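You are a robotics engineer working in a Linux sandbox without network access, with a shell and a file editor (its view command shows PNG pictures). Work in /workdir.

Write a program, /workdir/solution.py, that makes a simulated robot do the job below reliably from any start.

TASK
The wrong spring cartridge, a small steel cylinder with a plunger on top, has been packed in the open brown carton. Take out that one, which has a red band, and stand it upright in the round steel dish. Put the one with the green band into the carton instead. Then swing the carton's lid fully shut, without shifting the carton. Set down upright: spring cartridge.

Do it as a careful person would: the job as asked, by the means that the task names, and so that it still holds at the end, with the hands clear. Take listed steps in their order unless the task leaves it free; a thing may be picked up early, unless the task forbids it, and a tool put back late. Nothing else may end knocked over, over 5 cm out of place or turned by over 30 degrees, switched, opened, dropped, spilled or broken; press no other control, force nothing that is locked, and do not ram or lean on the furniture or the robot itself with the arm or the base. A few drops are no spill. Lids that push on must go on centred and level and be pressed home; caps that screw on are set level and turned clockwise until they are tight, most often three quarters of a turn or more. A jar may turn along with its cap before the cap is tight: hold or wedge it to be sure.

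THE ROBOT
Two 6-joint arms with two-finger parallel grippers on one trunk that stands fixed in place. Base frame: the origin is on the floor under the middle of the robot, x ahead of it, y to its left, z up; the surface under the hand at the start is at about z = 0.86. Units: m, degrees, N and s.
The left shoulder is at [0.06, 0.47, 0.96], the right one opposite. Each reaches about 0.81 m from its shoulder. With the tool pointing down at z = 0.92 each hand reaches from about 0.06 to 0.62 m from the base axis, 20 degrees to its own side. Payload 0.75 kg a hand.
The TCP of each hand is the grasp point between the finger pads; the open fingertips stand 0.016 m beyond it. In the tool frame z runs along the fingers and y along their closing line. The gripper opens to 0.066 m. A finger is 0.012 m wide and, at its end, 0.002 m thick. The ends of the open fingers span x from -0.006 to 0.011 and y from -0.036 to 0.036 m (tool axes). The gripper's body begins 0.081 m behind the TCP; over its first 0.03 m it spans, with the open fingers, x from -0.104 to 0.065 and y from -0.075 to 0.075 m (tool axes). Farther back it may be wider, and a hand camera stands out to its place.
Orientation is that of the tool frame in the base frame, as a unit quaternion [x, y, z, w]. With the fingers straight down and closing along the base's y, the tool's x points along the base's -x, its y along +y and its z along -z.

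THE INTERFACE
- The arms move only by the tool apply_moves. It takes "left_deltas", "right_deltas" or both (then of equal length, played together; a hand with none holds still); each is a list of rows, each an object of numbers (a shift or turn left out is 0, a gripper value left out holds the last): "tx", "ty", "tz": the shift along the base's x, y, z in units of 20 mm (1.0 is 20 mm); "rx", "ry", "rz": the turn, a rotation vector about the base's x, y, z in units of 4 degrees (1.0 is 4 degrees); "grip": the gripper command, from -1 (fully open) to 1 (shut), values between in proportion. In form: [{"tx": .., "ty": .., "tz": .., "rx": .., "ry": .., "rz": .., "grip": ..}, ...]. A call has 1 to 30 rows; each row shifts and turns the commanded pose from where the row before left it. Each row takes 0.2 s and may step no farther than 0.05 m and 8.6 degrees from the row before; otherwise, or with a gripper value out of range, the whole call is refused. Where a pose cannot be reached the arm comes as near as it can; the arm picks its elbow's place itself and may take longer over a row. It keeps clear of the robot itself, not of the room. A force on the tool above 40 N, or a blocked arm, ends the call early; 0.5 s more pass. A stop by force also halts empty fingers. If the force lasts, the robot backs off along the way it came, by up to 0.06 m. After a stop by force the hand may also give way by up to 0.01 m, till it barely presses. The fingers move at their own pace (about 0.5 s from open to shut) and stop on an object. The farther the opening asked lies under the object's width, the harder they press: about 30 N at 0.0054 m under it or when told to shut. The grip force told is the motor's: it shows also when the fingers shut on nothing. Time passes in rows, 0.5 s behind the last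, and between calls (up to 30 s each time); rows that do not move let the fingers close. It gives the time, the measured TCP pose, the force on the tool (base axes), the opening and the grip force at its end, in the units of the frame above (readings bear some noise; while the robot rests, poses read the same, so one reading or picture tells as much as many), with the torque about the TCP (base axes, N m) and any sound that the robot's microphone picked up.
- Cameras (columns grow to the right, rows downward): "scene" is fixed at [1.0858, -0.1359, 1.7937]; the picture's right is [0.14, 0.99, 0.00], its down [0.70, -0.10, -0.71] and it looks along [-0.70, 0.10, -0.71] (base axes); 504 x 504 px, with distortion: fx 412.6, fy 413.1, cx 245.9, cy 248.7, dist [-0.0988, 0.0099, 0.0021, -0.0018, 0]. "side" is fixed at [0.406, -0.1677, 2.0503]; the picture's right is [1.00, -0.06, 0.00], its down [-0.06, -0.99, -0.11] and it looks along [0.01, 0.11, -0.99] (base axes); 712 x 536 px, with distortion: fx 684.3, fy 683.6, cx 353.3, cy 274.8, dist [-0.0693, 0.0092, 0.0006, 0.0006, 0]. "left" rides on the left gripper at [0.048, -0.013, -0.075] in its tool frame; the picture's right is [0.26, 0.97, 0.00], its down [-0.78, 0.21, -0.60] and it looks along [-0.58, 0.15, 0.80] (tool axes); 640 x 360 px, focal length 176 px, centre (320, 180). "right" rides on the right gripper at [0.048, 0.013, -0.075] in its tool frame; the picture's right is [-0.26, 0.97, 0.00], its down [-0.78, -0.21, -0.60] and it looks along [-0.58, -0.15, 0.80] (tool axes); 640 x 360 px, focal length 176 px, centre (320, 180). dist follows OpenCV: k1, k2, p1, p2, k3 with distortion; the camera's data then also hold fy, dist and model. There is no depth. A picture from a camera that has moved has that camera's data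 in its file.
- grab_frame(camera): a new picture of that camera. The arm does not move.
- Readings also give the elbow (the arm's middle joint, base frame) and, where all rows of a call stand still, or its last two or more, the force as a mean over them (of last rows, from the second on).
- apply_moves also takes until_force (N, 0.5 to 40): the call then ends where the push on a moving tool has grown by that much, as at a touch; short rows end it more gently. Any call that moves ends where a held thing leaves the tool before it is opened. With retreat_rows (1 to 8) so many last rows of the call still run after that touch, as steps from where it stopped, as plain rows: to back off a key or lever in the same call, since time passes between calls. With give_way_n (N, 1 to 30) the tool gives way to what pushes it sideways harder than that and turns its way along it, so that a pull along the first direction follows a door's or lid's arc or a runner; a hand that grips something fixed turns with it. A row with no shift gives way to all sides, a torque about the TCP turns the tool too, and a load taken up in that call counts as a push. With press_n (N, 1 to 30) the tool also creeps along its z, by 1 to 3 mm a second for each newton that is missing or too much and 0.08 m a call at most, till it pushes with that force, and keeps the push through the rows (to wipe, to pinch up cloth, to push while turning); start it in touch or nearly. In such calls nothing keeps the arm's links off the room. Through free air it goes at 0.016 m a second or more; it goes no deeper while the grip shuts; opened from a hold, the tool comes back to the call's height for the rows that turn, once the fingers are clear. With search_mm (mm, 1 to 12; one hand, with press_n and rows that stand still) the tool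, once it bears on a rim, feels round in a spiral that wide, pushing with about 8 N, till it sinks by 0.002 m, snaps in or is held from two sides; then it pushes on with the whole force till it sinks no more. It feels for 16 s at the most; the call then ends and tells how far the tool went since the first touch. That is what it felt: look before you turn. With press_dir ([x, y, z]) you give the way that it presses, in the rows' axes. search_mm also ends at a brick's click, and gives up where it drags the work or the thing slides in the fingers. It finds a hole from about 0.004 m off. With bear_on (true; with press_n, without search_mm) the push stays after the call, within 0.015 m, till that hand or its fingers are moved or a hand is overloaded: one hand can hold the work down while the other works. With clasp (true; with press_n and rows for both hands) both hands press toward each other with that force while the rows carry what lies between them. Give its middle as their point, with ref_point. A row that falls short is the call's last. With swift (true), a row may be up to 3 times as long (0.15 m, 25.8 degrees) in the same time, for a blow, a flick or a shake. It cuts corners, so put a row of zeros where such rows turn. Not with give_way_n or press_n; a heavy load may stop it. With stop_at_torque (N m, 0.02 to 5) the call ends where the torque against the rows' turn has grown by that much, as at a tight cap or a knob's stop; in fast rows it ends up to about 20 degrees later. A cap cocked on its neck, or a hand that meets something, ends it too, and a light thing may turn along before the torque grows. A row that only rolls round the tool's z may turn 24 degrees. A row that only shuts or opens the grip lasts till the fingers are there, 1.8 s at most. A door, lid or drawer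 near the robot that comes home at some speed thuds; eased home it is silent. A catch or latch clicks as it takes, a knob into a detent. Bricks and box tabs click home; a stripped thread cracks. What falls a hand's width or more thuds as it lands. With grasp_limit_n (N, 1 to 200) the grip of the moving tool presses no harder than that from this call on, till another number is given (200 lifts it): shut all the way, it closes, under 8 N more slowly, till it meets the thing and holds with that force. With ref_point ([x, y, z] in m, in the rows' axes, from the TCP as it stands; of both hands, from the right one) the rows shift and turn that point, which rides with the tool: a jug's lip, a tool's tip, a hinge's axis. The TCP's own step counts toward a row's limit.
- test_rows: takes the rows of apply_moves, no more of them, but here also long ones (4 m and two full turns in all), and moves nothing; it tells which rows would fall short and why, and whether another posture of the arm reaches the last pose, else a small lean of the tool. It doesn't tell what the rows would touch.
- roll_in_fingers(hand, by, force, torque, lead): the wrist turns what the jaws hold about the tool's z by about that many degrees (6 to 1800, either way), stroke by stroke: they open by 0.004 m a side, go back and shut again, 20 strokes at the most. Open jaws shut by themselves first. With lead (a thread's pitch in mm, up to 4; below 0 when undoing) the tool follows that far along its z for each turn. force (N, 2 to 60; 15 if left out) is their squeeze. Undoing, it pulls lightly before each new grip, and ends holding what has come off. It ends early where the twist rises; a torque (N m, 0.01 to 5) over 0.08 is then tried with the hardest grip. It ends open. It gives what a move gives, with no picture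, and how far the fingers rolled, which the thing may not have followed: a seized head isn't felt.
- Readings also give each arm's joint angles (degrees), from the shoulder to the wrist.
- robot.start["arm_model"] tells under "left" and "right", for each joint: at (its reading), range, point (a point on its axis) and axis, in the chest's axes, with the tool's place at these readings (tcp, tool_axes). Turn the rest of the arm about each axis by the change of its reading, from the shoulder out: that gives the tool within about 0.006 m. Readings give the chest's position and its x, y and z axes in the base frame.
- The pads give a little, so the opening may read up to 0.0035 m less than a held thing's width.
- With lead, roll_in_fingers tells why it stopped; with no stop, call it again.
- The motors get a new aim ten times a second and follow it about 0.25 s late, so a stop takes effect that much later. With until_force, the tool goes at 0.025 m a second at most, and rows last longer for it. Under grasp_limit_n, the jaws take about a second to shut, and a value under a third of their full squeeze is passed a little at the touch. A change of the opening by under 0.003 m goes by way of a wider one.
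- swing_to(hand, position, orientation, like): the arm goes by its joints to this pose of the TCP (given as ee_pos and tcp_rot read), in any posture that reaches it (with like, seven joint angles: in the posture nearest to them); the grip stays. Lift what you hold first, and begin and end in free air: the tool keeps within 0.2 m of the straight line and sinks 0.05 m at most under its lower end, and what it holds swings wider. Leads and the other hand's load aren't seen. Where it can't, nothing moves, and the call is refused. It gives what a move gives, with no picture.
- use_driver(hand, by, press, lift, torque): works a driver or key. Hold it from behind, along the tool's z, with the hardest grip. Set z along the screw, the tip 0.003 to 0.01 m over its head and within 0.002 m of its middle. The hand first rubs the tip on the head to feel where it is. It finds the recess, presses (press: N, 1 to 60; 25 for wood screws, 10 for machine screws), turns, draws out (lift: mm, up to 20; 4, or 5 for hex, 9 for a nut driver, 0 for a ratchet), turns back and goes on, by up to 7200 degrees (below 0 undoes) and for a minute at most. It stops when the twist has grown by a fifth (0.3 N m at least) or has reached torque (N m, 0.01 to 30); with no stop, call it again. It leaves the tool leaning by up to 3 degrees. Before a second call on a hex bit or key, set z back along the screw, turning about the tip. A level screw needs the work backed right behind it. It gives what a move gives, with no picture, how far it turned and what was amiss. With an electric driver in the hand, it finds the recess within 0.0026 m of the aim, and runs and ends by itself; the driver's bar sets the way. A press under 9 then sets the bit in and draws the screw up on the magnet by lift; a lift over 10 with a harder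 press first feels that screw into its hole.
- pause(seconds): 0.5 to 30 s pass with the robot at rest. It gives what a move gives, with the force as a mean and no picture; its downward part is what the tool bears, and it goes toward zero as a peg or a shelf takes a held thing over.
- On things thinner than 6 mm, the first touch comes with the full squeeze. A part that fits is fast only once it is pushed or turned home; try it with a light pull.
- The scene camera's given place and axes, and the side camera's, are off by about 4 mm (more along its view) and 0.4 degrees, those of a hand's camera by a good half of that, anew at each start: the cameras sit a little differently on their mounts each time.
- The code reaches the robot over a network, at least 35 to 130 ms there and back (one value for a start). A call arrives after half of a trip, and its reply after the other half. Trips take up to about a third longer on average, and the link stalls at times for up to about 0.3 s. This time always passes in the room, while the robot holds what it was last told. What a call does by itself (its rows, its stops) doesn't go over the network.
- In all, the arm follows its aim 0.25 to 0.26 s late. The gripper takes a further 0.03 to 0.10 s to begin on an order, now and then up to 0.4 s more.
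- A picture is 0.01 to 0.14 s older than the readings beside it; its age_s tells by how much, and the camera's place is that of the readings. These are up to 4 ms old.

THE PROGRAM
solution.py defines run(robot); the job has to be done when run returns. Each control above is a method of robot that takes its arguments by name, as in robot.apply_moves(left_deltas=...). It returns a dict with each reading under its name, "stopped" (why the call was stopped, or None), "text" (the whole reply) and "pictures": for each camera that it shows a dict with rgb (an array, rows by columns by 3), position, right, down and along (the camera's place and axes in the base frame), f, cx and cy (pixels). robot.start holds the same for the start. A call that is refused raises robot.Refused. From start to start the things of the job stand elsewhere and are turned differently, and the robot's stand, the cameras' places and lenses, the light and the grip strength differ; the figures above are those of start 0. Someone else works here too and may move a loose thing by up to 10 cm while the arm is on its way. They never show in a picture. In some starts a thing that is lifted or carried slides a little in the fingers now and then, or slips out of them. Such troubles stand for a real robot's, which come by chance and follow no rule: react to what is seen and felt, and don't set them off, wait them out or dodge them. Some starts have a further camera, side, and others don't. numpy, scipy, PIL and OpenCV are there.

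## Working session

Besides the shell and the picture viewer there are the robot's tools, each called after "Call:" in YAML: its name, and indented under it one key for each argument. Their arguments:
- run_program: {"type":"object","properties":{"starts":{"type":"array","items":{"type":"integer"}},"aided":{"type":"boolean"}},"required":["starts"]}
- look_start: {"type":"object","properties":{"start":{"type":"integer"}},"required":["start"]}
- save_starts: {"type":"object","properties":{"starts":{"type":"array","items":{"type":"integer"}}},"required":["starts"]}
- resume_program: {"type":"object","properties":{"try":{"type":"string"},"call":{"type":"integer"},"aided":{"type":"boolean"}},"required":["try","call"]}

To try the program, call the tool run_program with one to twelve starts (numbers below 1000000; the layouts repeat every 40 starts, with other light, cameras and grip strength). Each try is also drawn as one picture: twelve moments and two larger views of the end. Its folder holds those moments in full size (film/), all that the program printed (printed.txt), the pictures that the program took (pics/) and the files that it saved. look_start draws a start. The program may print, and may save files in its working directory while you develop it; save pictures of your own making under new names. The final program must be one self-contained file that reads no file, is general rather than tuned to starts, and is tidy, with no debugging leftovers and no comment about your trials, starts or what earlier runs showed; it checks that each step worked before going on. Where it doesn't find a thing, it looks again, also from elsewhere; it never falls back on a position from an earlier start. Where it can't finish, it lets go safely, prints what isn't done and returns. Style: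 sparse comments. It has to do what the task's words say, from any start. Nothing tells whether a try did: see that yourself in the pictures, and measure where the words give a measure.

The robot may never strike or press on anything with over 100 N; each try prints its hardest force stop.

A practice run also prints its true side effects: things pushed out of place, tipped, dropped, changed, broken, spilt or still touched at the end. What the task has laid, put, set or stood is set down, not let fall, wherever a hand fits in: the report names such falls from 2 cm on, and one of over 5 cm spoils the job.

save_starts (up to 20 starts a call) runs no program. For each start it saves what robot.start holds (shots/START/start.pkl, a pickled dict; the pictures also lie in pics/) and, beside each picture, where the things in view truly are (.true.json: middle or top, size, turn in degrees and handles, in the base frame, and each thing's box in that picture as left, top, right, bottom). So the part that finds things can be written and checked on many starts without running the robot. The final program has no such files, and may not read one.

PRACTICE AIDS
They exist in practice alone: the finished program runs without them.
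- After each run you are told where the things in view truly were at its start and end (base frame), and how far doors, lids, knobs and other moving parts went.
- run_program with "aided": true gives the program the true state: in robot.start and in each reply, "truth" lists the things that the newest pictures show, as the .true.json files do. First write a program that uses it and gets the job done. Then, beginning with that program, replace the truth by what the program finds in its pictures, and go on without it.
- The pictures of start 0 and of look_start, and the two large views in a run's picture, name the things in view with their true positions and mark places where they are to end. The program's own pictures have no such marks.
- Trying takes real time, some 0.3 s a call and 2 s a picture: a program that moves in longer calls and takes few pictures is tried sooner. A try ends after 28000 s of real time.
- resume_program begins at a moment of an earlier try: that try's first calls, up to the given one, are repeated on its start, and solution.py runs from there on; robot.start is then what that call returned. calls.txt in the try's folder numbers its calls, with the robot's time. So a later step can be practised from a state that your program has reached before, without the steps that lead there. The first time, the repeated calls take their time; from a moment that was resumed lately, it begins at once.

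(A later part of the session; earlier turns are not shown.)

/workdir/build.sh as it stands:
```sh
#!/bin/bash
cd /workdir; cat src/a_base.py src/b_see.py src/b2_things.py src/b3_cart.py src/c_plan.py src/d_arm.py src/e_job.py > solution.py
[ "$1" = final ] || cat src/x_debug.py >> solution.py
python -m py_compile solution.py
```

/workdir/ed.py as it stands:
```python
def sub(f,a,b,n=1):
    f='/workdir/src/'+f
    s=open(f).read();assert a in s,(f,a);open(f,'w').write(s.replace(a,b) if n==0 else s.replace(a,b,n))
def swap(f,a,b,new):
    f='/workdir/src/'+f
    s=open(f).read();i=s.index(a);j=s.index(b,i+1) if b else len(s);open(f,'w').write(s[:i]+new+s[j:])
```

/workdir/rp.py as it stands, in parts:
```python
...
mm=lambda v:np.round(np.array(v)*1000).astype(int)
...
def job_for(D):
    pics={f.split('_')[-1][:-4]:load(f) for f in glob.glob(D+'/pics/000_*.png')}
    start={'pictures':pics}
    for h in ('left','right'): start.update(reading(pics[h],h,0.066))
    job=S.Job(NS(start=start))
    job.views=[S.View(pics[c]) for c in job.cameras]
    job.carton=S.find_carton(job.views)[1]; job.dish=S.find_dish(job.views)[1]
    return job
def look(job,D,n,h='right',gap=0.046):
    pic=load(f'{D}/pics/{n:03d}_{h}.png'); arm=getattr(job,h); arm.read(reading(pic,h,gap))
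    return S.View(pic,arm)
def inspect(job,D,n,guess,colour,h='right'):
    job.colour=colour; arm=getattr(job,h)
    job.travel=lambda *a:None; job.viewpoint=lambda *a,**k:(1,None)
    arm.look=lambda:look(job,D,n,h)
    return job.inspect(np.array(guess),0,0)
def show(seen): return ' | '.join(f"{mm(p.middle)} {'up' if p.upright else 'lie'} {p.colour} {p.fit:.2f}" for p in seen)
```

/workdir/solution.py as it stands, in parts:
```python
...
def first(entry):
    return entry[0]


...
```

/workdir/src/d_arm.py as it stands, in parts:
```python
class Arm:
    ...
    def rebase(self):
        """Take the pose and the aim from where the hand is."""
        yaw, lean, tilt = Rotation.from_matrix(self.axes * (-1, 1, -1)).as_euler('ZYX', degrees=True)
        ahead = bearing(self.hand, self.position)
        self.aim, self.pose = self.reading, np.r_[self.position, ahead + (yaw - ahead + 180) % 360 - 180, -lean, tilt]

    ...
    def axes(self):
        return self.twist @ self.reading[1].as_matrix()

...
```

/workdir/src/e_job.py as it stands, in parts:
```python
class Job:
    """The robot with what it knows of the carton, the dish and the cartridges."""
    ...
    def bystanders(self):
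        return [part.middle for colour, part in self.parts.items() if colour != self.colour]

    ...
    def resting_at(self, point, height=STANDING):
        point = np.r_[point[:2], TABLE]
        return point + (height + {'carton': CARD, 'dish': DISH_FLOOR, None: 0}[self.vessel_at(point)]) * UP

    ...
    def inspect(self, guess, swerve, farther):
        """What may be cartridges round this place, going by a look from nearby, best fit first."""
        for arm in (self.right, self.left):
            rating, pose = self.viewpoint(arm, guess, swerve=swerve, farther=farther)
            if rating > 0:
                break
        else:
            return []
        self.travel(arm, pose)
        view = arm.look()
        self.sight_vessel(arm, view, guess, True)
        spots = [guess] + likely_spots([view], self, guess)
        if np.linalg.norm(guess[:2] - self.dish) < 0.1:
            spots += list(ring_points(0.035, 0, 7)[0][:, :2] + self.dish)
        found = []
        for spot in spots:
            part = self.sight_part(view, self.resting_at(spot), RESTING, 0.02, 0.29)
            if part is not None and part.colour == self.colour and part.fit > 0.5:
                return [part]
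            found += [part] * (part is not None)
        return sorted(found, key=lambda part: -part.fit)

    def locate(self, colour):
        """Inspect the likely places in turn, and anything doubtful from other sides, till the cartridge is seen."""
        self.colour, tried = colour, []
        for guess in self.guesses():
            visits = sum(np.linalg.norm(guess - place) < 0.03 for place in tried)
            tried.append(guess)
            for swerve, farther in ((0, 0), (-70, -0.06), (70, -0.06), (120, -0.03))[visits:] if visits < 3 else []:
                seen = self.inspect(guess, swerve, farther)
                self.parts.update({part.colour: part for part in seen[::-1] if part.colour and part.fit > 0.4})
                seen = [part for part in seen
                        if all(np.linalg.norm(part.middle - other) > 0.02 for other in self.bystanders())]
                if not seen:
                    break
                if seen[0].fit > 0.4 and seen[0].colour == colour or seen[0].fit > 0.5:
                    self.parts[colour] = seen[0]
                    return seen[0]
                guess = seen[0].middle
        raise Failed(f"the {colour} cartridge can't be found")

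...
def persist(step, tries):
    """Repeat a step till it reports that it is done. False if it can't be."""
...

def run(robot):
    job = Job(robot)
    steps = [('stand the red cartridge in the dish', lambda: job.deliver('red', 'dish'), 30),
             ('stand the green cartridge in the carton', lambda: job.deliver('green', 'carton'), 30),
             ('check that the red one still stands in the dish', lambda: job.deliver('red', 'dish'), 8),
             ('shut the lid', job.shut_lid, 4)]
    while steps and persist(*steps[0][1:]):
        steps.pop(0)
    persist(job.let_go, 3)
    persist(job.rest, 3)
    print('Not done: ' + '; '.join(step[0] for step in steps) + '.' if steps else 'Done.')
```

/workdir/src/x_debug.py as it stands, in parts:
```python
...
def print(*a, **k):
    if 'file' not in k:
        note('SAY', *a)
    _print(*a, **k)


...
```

View /workdir/v/a.png

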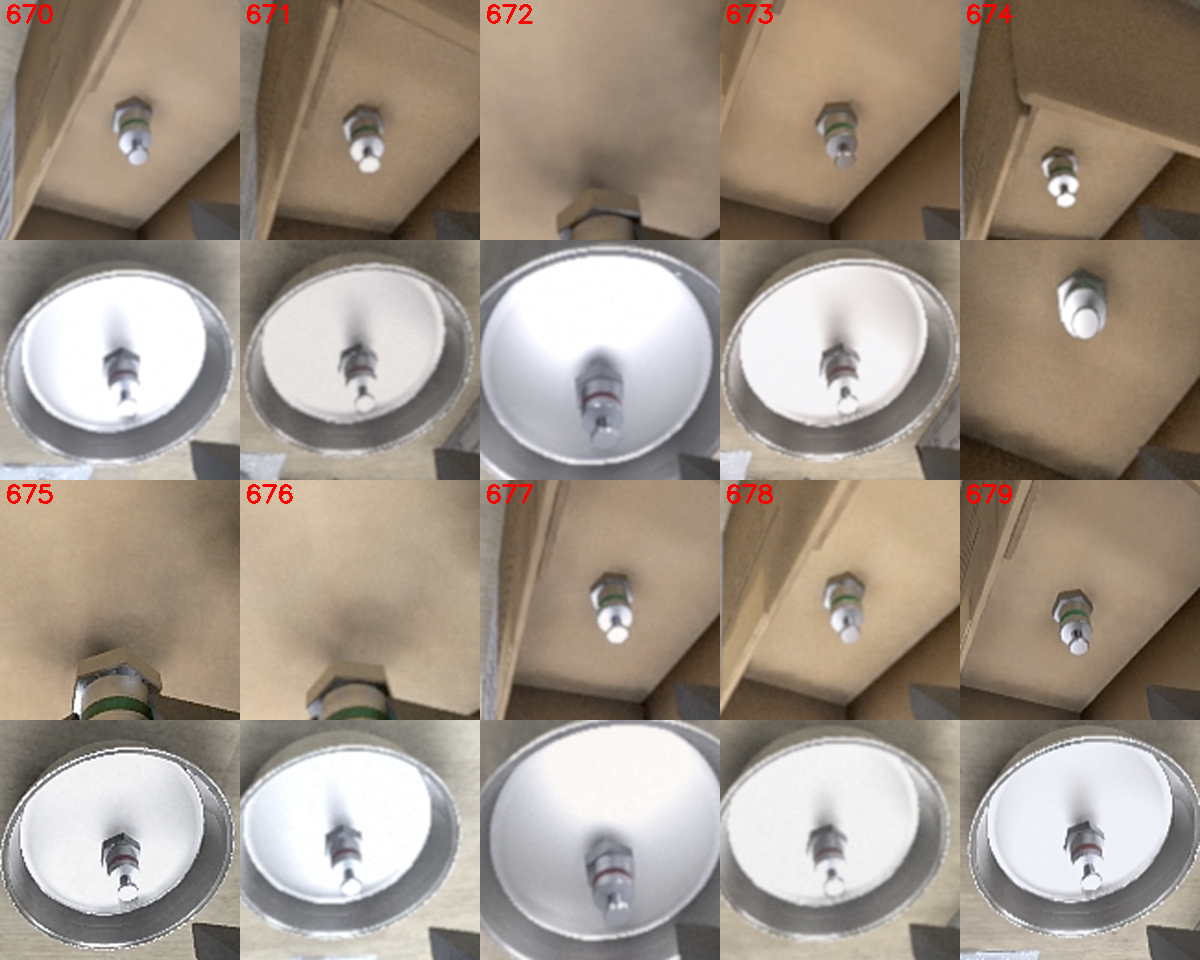

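```bash
cd /workdir && python - <<'E'
from ed import *
sub('e_job.py','''going by a look from nearby, best fit first."""''','''going by a look from nearby, the likeliest first."""''')
sub('e_job.py','''        return sorted(found, key=lambda part: -part.fit)
''','''        return sorted(found, key=lambda part: 0.3 * np.linalg.norm(part.middle - guess) - part.fit
                      - 0.08 * (part.colour == self.colour))
''')
swap('e_job.py','''                seen = [part for part in seen
''','''                    self.parts[colour] = seen[0]''','''                # A fit without a band right beside the other cartridge is that one, mistaken for lying.
                seen = [part for part in seen if part.colour in (colour, None) and all(
                    np.linalg.norm(part.middle - other) > (0.02 if part.colour else 0.045)
                    for other in self.bystanders())]
                if not seen:
                    break
                if seen[0].fit > (0.4 if seen[0].colour else 0.5):
''')
swap('e_job.py','def run(robot):',None,'''def run(robot):
    job = Job(robot)
    red = persist(partial(job.deliver, 'red', 'dish'), 30)
    green = red and persist(partial(job.deliver, 'green', 'carton'), 30)
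    if green:
        # The red one may have been moved meanwhile.
        red = persist(partial(job.deliver, 'red', 'dish'), 8)
    empty = persist(job.let_go, 3)
    lid = green and empty and persist(job.shut_lid, 4)
    clear = persist(job.rest, 3)
    checks = {'red cartridge upright in the dish': red, 'green cartridge upright in the carton': green,
              'lid shut': lid, 'hands clear': empty and clear}
    undone = [name for name, done in checks.items() if not done]
    print(f"Not done: {'; '.join(undone)}." if undone else 'Done.')
''')
E
./build.sh final; awk 'length>120' solution.py; sed -n '/def locate/,/# Picking/p' solution.py
cat > t_674.py <<'E'
from rp import *
D='runs/054_start674'; job=job_for(D)
for n in (409,433,498):
  v=look(job,D,n); job.right.rebase(); g=job.right.position+job.right.axes@S.SIGHT; print(mm(g))
  print(n,show(inspect(job,D,n,job.resting_at(g if n!=409 else np.array([0.469,-0.254,0.89])),'red')))
E
python t_674.py; cat src/d_arm.py
```

```text
    def locate(self, colour):
        """Inspect the likely places in turn, and anything doubtful from other sides, till the cartridge is seen."""
        self.colour, tried = colour, []
        for guess in self.guesses():
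            visits = sum(np.linalg.norm(guess - place) < 0.03 for place in tried)
            tried.append(guess)
            for swerve, farther in ((0, 0), (-70, -0.06), (70, -0.06), (120, -0.03))[visits:] if visits < 3 else []:
                seen = self.inspect(guess, swerve, farther)
                self.parts.update({part.colour: part for part in seen[::-1] if part.colour and part.fit > 0.4})
                # A fit without a band right beside the other cartridge is that one, mistaken for lying.
                seen = [part for part in seen if part.colour in (colour, None) and all(
                    np.linalg.norm(part.middle - other) > (0.02 if part.colour else 0.045)
                    for other in self.bystanders())]
                if not seen:
                    break
                if seen[0].fit > (0.4 if seen[0].colour else 0.5):
                    self.parts[colour] = seen[0]
                    return seen[0]
                guess = seen[0].middle
        raise Failed(f"the {colour} cartridge can't be found")

    # Picking and placing
[ 466 -251  888]
409 [ 467 -253  890] up red 0.38 | [ 466 -253  891] up red 0.35
[417 -58 876]
433 [483 -58 874] lie None 0.59 | [457 -70 880] up None 0.55 | [481 -59 875] lie None 0.55 | [454 -72 880] up red 0.37
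[422 -67 880]
498 [486 -59 874] lie None 0.58 | [484 -60 875] lie None 0.56 | [459 -71 880] up green 0.55 | [451 -73 882] up None 0.33
class Arm:
    """One arm. Its soft joints trail the aim, and the hand lies off its readings by a shift and a twist."""

    def __init__(self, robot, hand):
        self.robot, self.hand = robot, hand
        self.shift, self.twist = np.zeros(3), np.eye(3)
        self.load, self.strained = None, False
        self.read(robot.start)
        self.rebase()
        self.home = self.pose
        self.mount = fit_mount(View(robot.start['pictures'][hand]), self.position, self.axes, self.gap)

    def read(self, reply):
        self.reading = np.array(reply[self.hand + '_ee_pos']), Rotation.from_quat(reply[self.hand + '_tcp_rot'])
        self.gap, self.force = reply[self.hand + '_finger_gap'], reply[self.hand + '_wrist_force']

    def rebase(self):
        """Take the pose and the aim from where the hand is."""
        yaw, lean, tilt = Rotation.from_matrix(self.axes * (-1, 1, -1)).as_euler('ZYX', degrees=True)
        ahead = bearing(self.hand, self.position)
        self.aim, self.pose = self.reading, np.r_[self.position, ahead + (yaw - ahead + 180) % 360 - 180, -lean, tilt]

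    @property
    def position(self):
        return self.reading[0] + self.shift

    @property
    def axes(self):
        return self.twist @ self.reading[1].as_matrix()

    def as_read(self, pose):
        return pose[:3] - self.shift, Rotation.from_matrix(self.twist.T @ tool_axes(pose[3:]))

    def send(self, aims, step=0.035, gap=None, rest=1, **options):
        """Move the aim through (position, rotation) pairs, passing over those that are out of reach."""
        rows, begun = [], []
        for i, aim in enumerate(aims):
            shift, spin = aim[0] - self.aim[0], (aim[1] * self.aim[1].inv()).as_rotvec(degrees=True)
            count = max(1, int(np.ceil(max(np.linalg.norm(shift) / step, np.linalg.norm(spin) / 8))))
            values = np.r_[shift / 0.02, spin / 4] / count
            rows += [dict(zip(('tx', 'ty', 'tz', 'rx', 'ry', 'rz'), values.tolist())) for _ in range(count)]
            begun += [i + 1] * count
            self.aim = aim
        rows += [{'tx': 0.0} for _ in range(rest)]
        if gap is not None:
            rows[0]['grip'] = 1 - 2 * gap / MAX_GAP
        for start in range(0, len(rows), 30):
            try:
                reply = self.robot.apply_moves(**{self.hand + '_deltas': rows[start:start + 30]}, **options)
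            except self.robot.Refused as refusal:
                self.rebase()
                raise Setback(refusal) from refusal
            self.read(reply)
            self.check(reply['stopped'])
            short = re.search(r'out of reach.*?row (\d+)', reply['text'])
            if short and start + int(short[1]) <= len(begun):
                self.aim = self.reading
                return self.send(aims[begun[start + int(short[1]) - 1]:], step, None, rest)

    def check(self, stopped):
        if stopped:
            self.rebase()
            self.strained |= 'force' in stopped
        if self.load is not None and self.gap < 0.005:
            self.load, stopped = None, 'the cartridge slipped out of the fingers'
        if stopped:
            raise Setback(stopped)

    def settle(self):
        """In free air the robot's own aim lies close over the hand, whatever stops have done to the reckoning."""
        sag = min(0.005 + SAG * np.sum((self.position - SHOULDER[self.hand])[:2] ** 2), 0.025)
        lead = np.clip(self.aim[0] - self.reading[0], (-0.008, -0.008, 0), (0.008, 0.008, sag))
        self.aim = self.reading[0] + lead, self.aim[1]

    def follow(self, path, **options):
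        self.pose = path[-1]
        self.send([self.as_read(pose) for pose in path], **options)

    def reach(self, pose, within=0.003, tries=4):
        """Move the aim by what is missing, till the hand is at the pose."""
        self.pose = pose
        position, rotation = self.as_read(pose)
        last = np.zeros(3)
        for tried in itertools.count():
            shift, spin = position - self.reading[0], rotation * self.reading[1].inv()
            if max(np.linalg.norm(shift), 0.06 * spin.magnitude()) < within or tried == tries:
                return
            # A stretched arm overshoots.
            last = shift * (0.5 if shift @ last < 0 else 1)
            lead = np.clip(self.aim[0] + last - position, -0.015, (0.015, 0.015, 0.03))
            lead_spin = np.clip((spin * self.aim[1] * rotation.inv()).as_rotvec(), -0.1, 0.1)
            self.send([(position + lead, Rotation.from_rotvec(lead_spin) * rotation)], step=0.012)

    def sink(self, height):
        """Sink in a few short steps to this height, or till the hand bears on the floor."""
        for _ in range(4):
            if self.position[2] > height + 0.0015 and self.force[2] < 14:
                self.send([(self.aim[0] - 0.003 * UP, self.aim[1])], step=0.004)

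    def touch_down(self, height, stalls=2, creep=0.001):
        """Sink in short steps till the hand stalls at about this height. False if it meets nothing."""
        stalled = 0
        for _ in range(30):
            above = self.position[2] - height
            if stalled == stalls or self.aim[0][2] < self.reading[0][2] - 0.018:
                return True
            if above < -0.03:
                break
            self.send([(self.aim[0] - np.clip(above - 0.006, 0.0025, 0.008) * UP, self.aim[1])], step=0.004)
            stalled = stalled + 1 if above < 0.006 and height + above - self.position[2] < creep else 0
        return False

    def release(self):
        """Open. A plunger's head whose rim has bitten into a pad would go with it, so it is rocked loose."""
        bitten, self.load = self.gap < 0.0123, None
        self.grip(max(OPEN, self.gap + 0.018))
        if bitten:
            self.send([(self.aim[0], self.aim[1] * Rotation.from_matrix(turn('x', angle))) for angle in (-12, 12, 0)])

    def grip(self, gap, force=200):
        self.send([], gap=gap, rest=3, grasp_limit_n=force)

    def look(self):
        return View(self.robot.grab_frame(camera=self.hand)['pictures'][self.hand], self)

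    def correct(self, view, shift, twist):
        """Take up the height and the twist that a picture showed; the rest of the shift is the landmark's."""
        view.move(shift * UP, twist)
        self.shift, self.twist = self.shift + shift * UP, twist @ self.twist
```

```bash
cd /workdir && python - <<'E'
from ed import *
sub('e_job.py','''        return sorted(found, key=lambda part: 0.3 *''','''        found = [part for part in found if not any(
            rival.fit > part.fit and np.linalg.norm(rival.middle - part.middle) < 0.015 for rival in found)]
        return sorted(found, key=lambda part: 0.3 *''')
E
./build.sh final; awk 'length>120' solution.py; python t_674.py; cp -r src old/src_v35; cp solution.py old/solution_v35_final.py
```

```text
[ 466 -251  888]
409 [ 467 -253  890] up red 0.38
[417 -58 876]
433 [483 -58 874] lie None 0.59 | [457 -70 880] up None 0.55
[422 -67 880]
498 [486 -59 874] lie None 0.58 | [459 -71 880] up green 0.55
```

Call:
run_program:
  starts: [674]

```text
start 674: the program ran to its end; ended at 468 s after 296 calls; force stops 0; side effects: none; picture: runs/055_start674/film.png
truly, at the start (base frame, m): spring cartridge middle [0.45, -0.049, 0.876], turned -90.0 degrees; dish top [0.47, -0.25, 0.874], turned -90.0 degrees; spring cartridge middle [0.342, -0.29, 0.873], turned 103.0 degrees; parts carton middle [0.45, -0.05, 0.916], turned 0.0 degrees; carton lid middle [0.45, 0.061, 1.054], turned to 110.1 degrees (shut 0.0, open 175.0); cartridge plunger middle [0.342, -0.29, 0.892], slid to -0.0 (shut 0.0, open 0.009); tare key middle [0.52, 0.446, 0.888], slid to -0.0 (shut 0.0, open 0.002); sample key middle [0.52, 0.42, 0.888], slid to -0.0 (shut 0.0, open 0.002); tester power switch middle [0.528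, 0.62, 0.895], turned to -35.0 degrees (shut -35.0, open 35.0); gauge zero key middle [0.579, 0.285, 0.985], slid to -0.0 (shut 0.0, open 0.002); gauge spindle middle [0.589, 0.285, 0.998], slid to -0.0 (shut 0.0, open 0.03); lifting lever middle [0.579, 0.221, 1.044], turned to 0.0 degrees (shut 0.0, open 30.0); steel parts dish middle [0.47, -0.25, 0.881], turned -90.0 degrees; counting scale middle [0.61, 0.47, 0.886], turned -90.0 degrees; carton tuck flap middle [0.45, 0.077, 1.128], turned to -4.0 degrees (shut -4.0, open 35.0); bagged timing belt middle [0.62, -0.43, 0.865], turned 16.0 degrees
truly, at the end (base frame, m): spring cartridge middle [0.466, -0.23, 0.887], turned 170.0 degrees; dish top [0.47, -0.25, 0.874], turned -90.0 degrees; parts carton middle [0.45, -0.05, 0.916], turned 0.0 degrees; carton lid middle [0.45, -0.051, 0.972], turned to -0.0 degrees (shut 0.0, open 175.0); tare key middle [0.52, 0.446, 0.888], slid to -0.0 (shut 0.0, open 0.002); sample key middle [0.52, 0.42, 0.888], slid to -0.0 (shut 0.0, open 0.002); gauge zero key middle [0.579, 0.285, 0.985], slid to -0.0 (shut 0.0, open 0.002); tester power switch middle [0.528, 0.62, 0.895], turned to -35.0 degrees (shut -35.0, open 35.0); gauge spindle middle [0.589, 0.285, 0.998], slid to -0.0 (shut 0.0, open 0.03); cartridge plunger middle [0.466, -0.23, 0.906], slid to -0.0 (shut 0.0, open 0.009); lifting lever middle [0.579, 0.221, 1.044], turned to 0.0 degrees (shut 0.0, open 30.0); steel parts dish middle [0.47, -0.25, 0.881], turned -90.0 degrees; counting scale middle [0.61, 0.47, 0.886], turned -90.0 degrees; bagged timing belt middle [0.62, -0.43, 0.865], turned 16.0 degrees; bagged timing belt middle [0.616, -0.358, 0.867], turned -11.0 degrees; height gauge middle [0.615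, 0.285, 0.967], turned -90.0 degrees
truly, parts that move: carton lid turns from 0 (shut) to 175 (open) degrees: 110.1 at the start, -0 to 110.3 on the way, -0 at the end; cartridge plunger slides from 0 (shut) to 9 (open) mm: -0 at the start, -0 to -0 on the way, -0 at the end; tare key slides from 0 (shut) to 2 (open) mm: -0 at the start, -0 to -0 on the way, -0 at the end; sample key slides from 0 (shut) to 2 (open) mm: -0 at the start, -0 to -0 on the way, -0 at the end; tester power switch turns from -35 (shut) to 35 (open) degrees: -35 at the start, -35 to -35 on the way, -35 at the end; gauge zero key slides from 0 (shut) to 2 (open) mm: -0 at the start, -0 to -0 on the way, -0 at the end; gauge spindle slides from 0 (shut) to 30 (open) mm: -0 at the start, -0 to -0 on the way, -0 at the end; lifting lever turns from 0 (shut) to 30 (open) degrees: 0 at the start, 0 to 0 on the way, 0 at the end
Trying again: the cartridge slipped out of the fingers.
Trying again: stopped in row 1 (right hand): the held thing left the tool; the commanded pose is now the measured one.
Trying again: the cartridge slipped out of the fingers.
Done.
```

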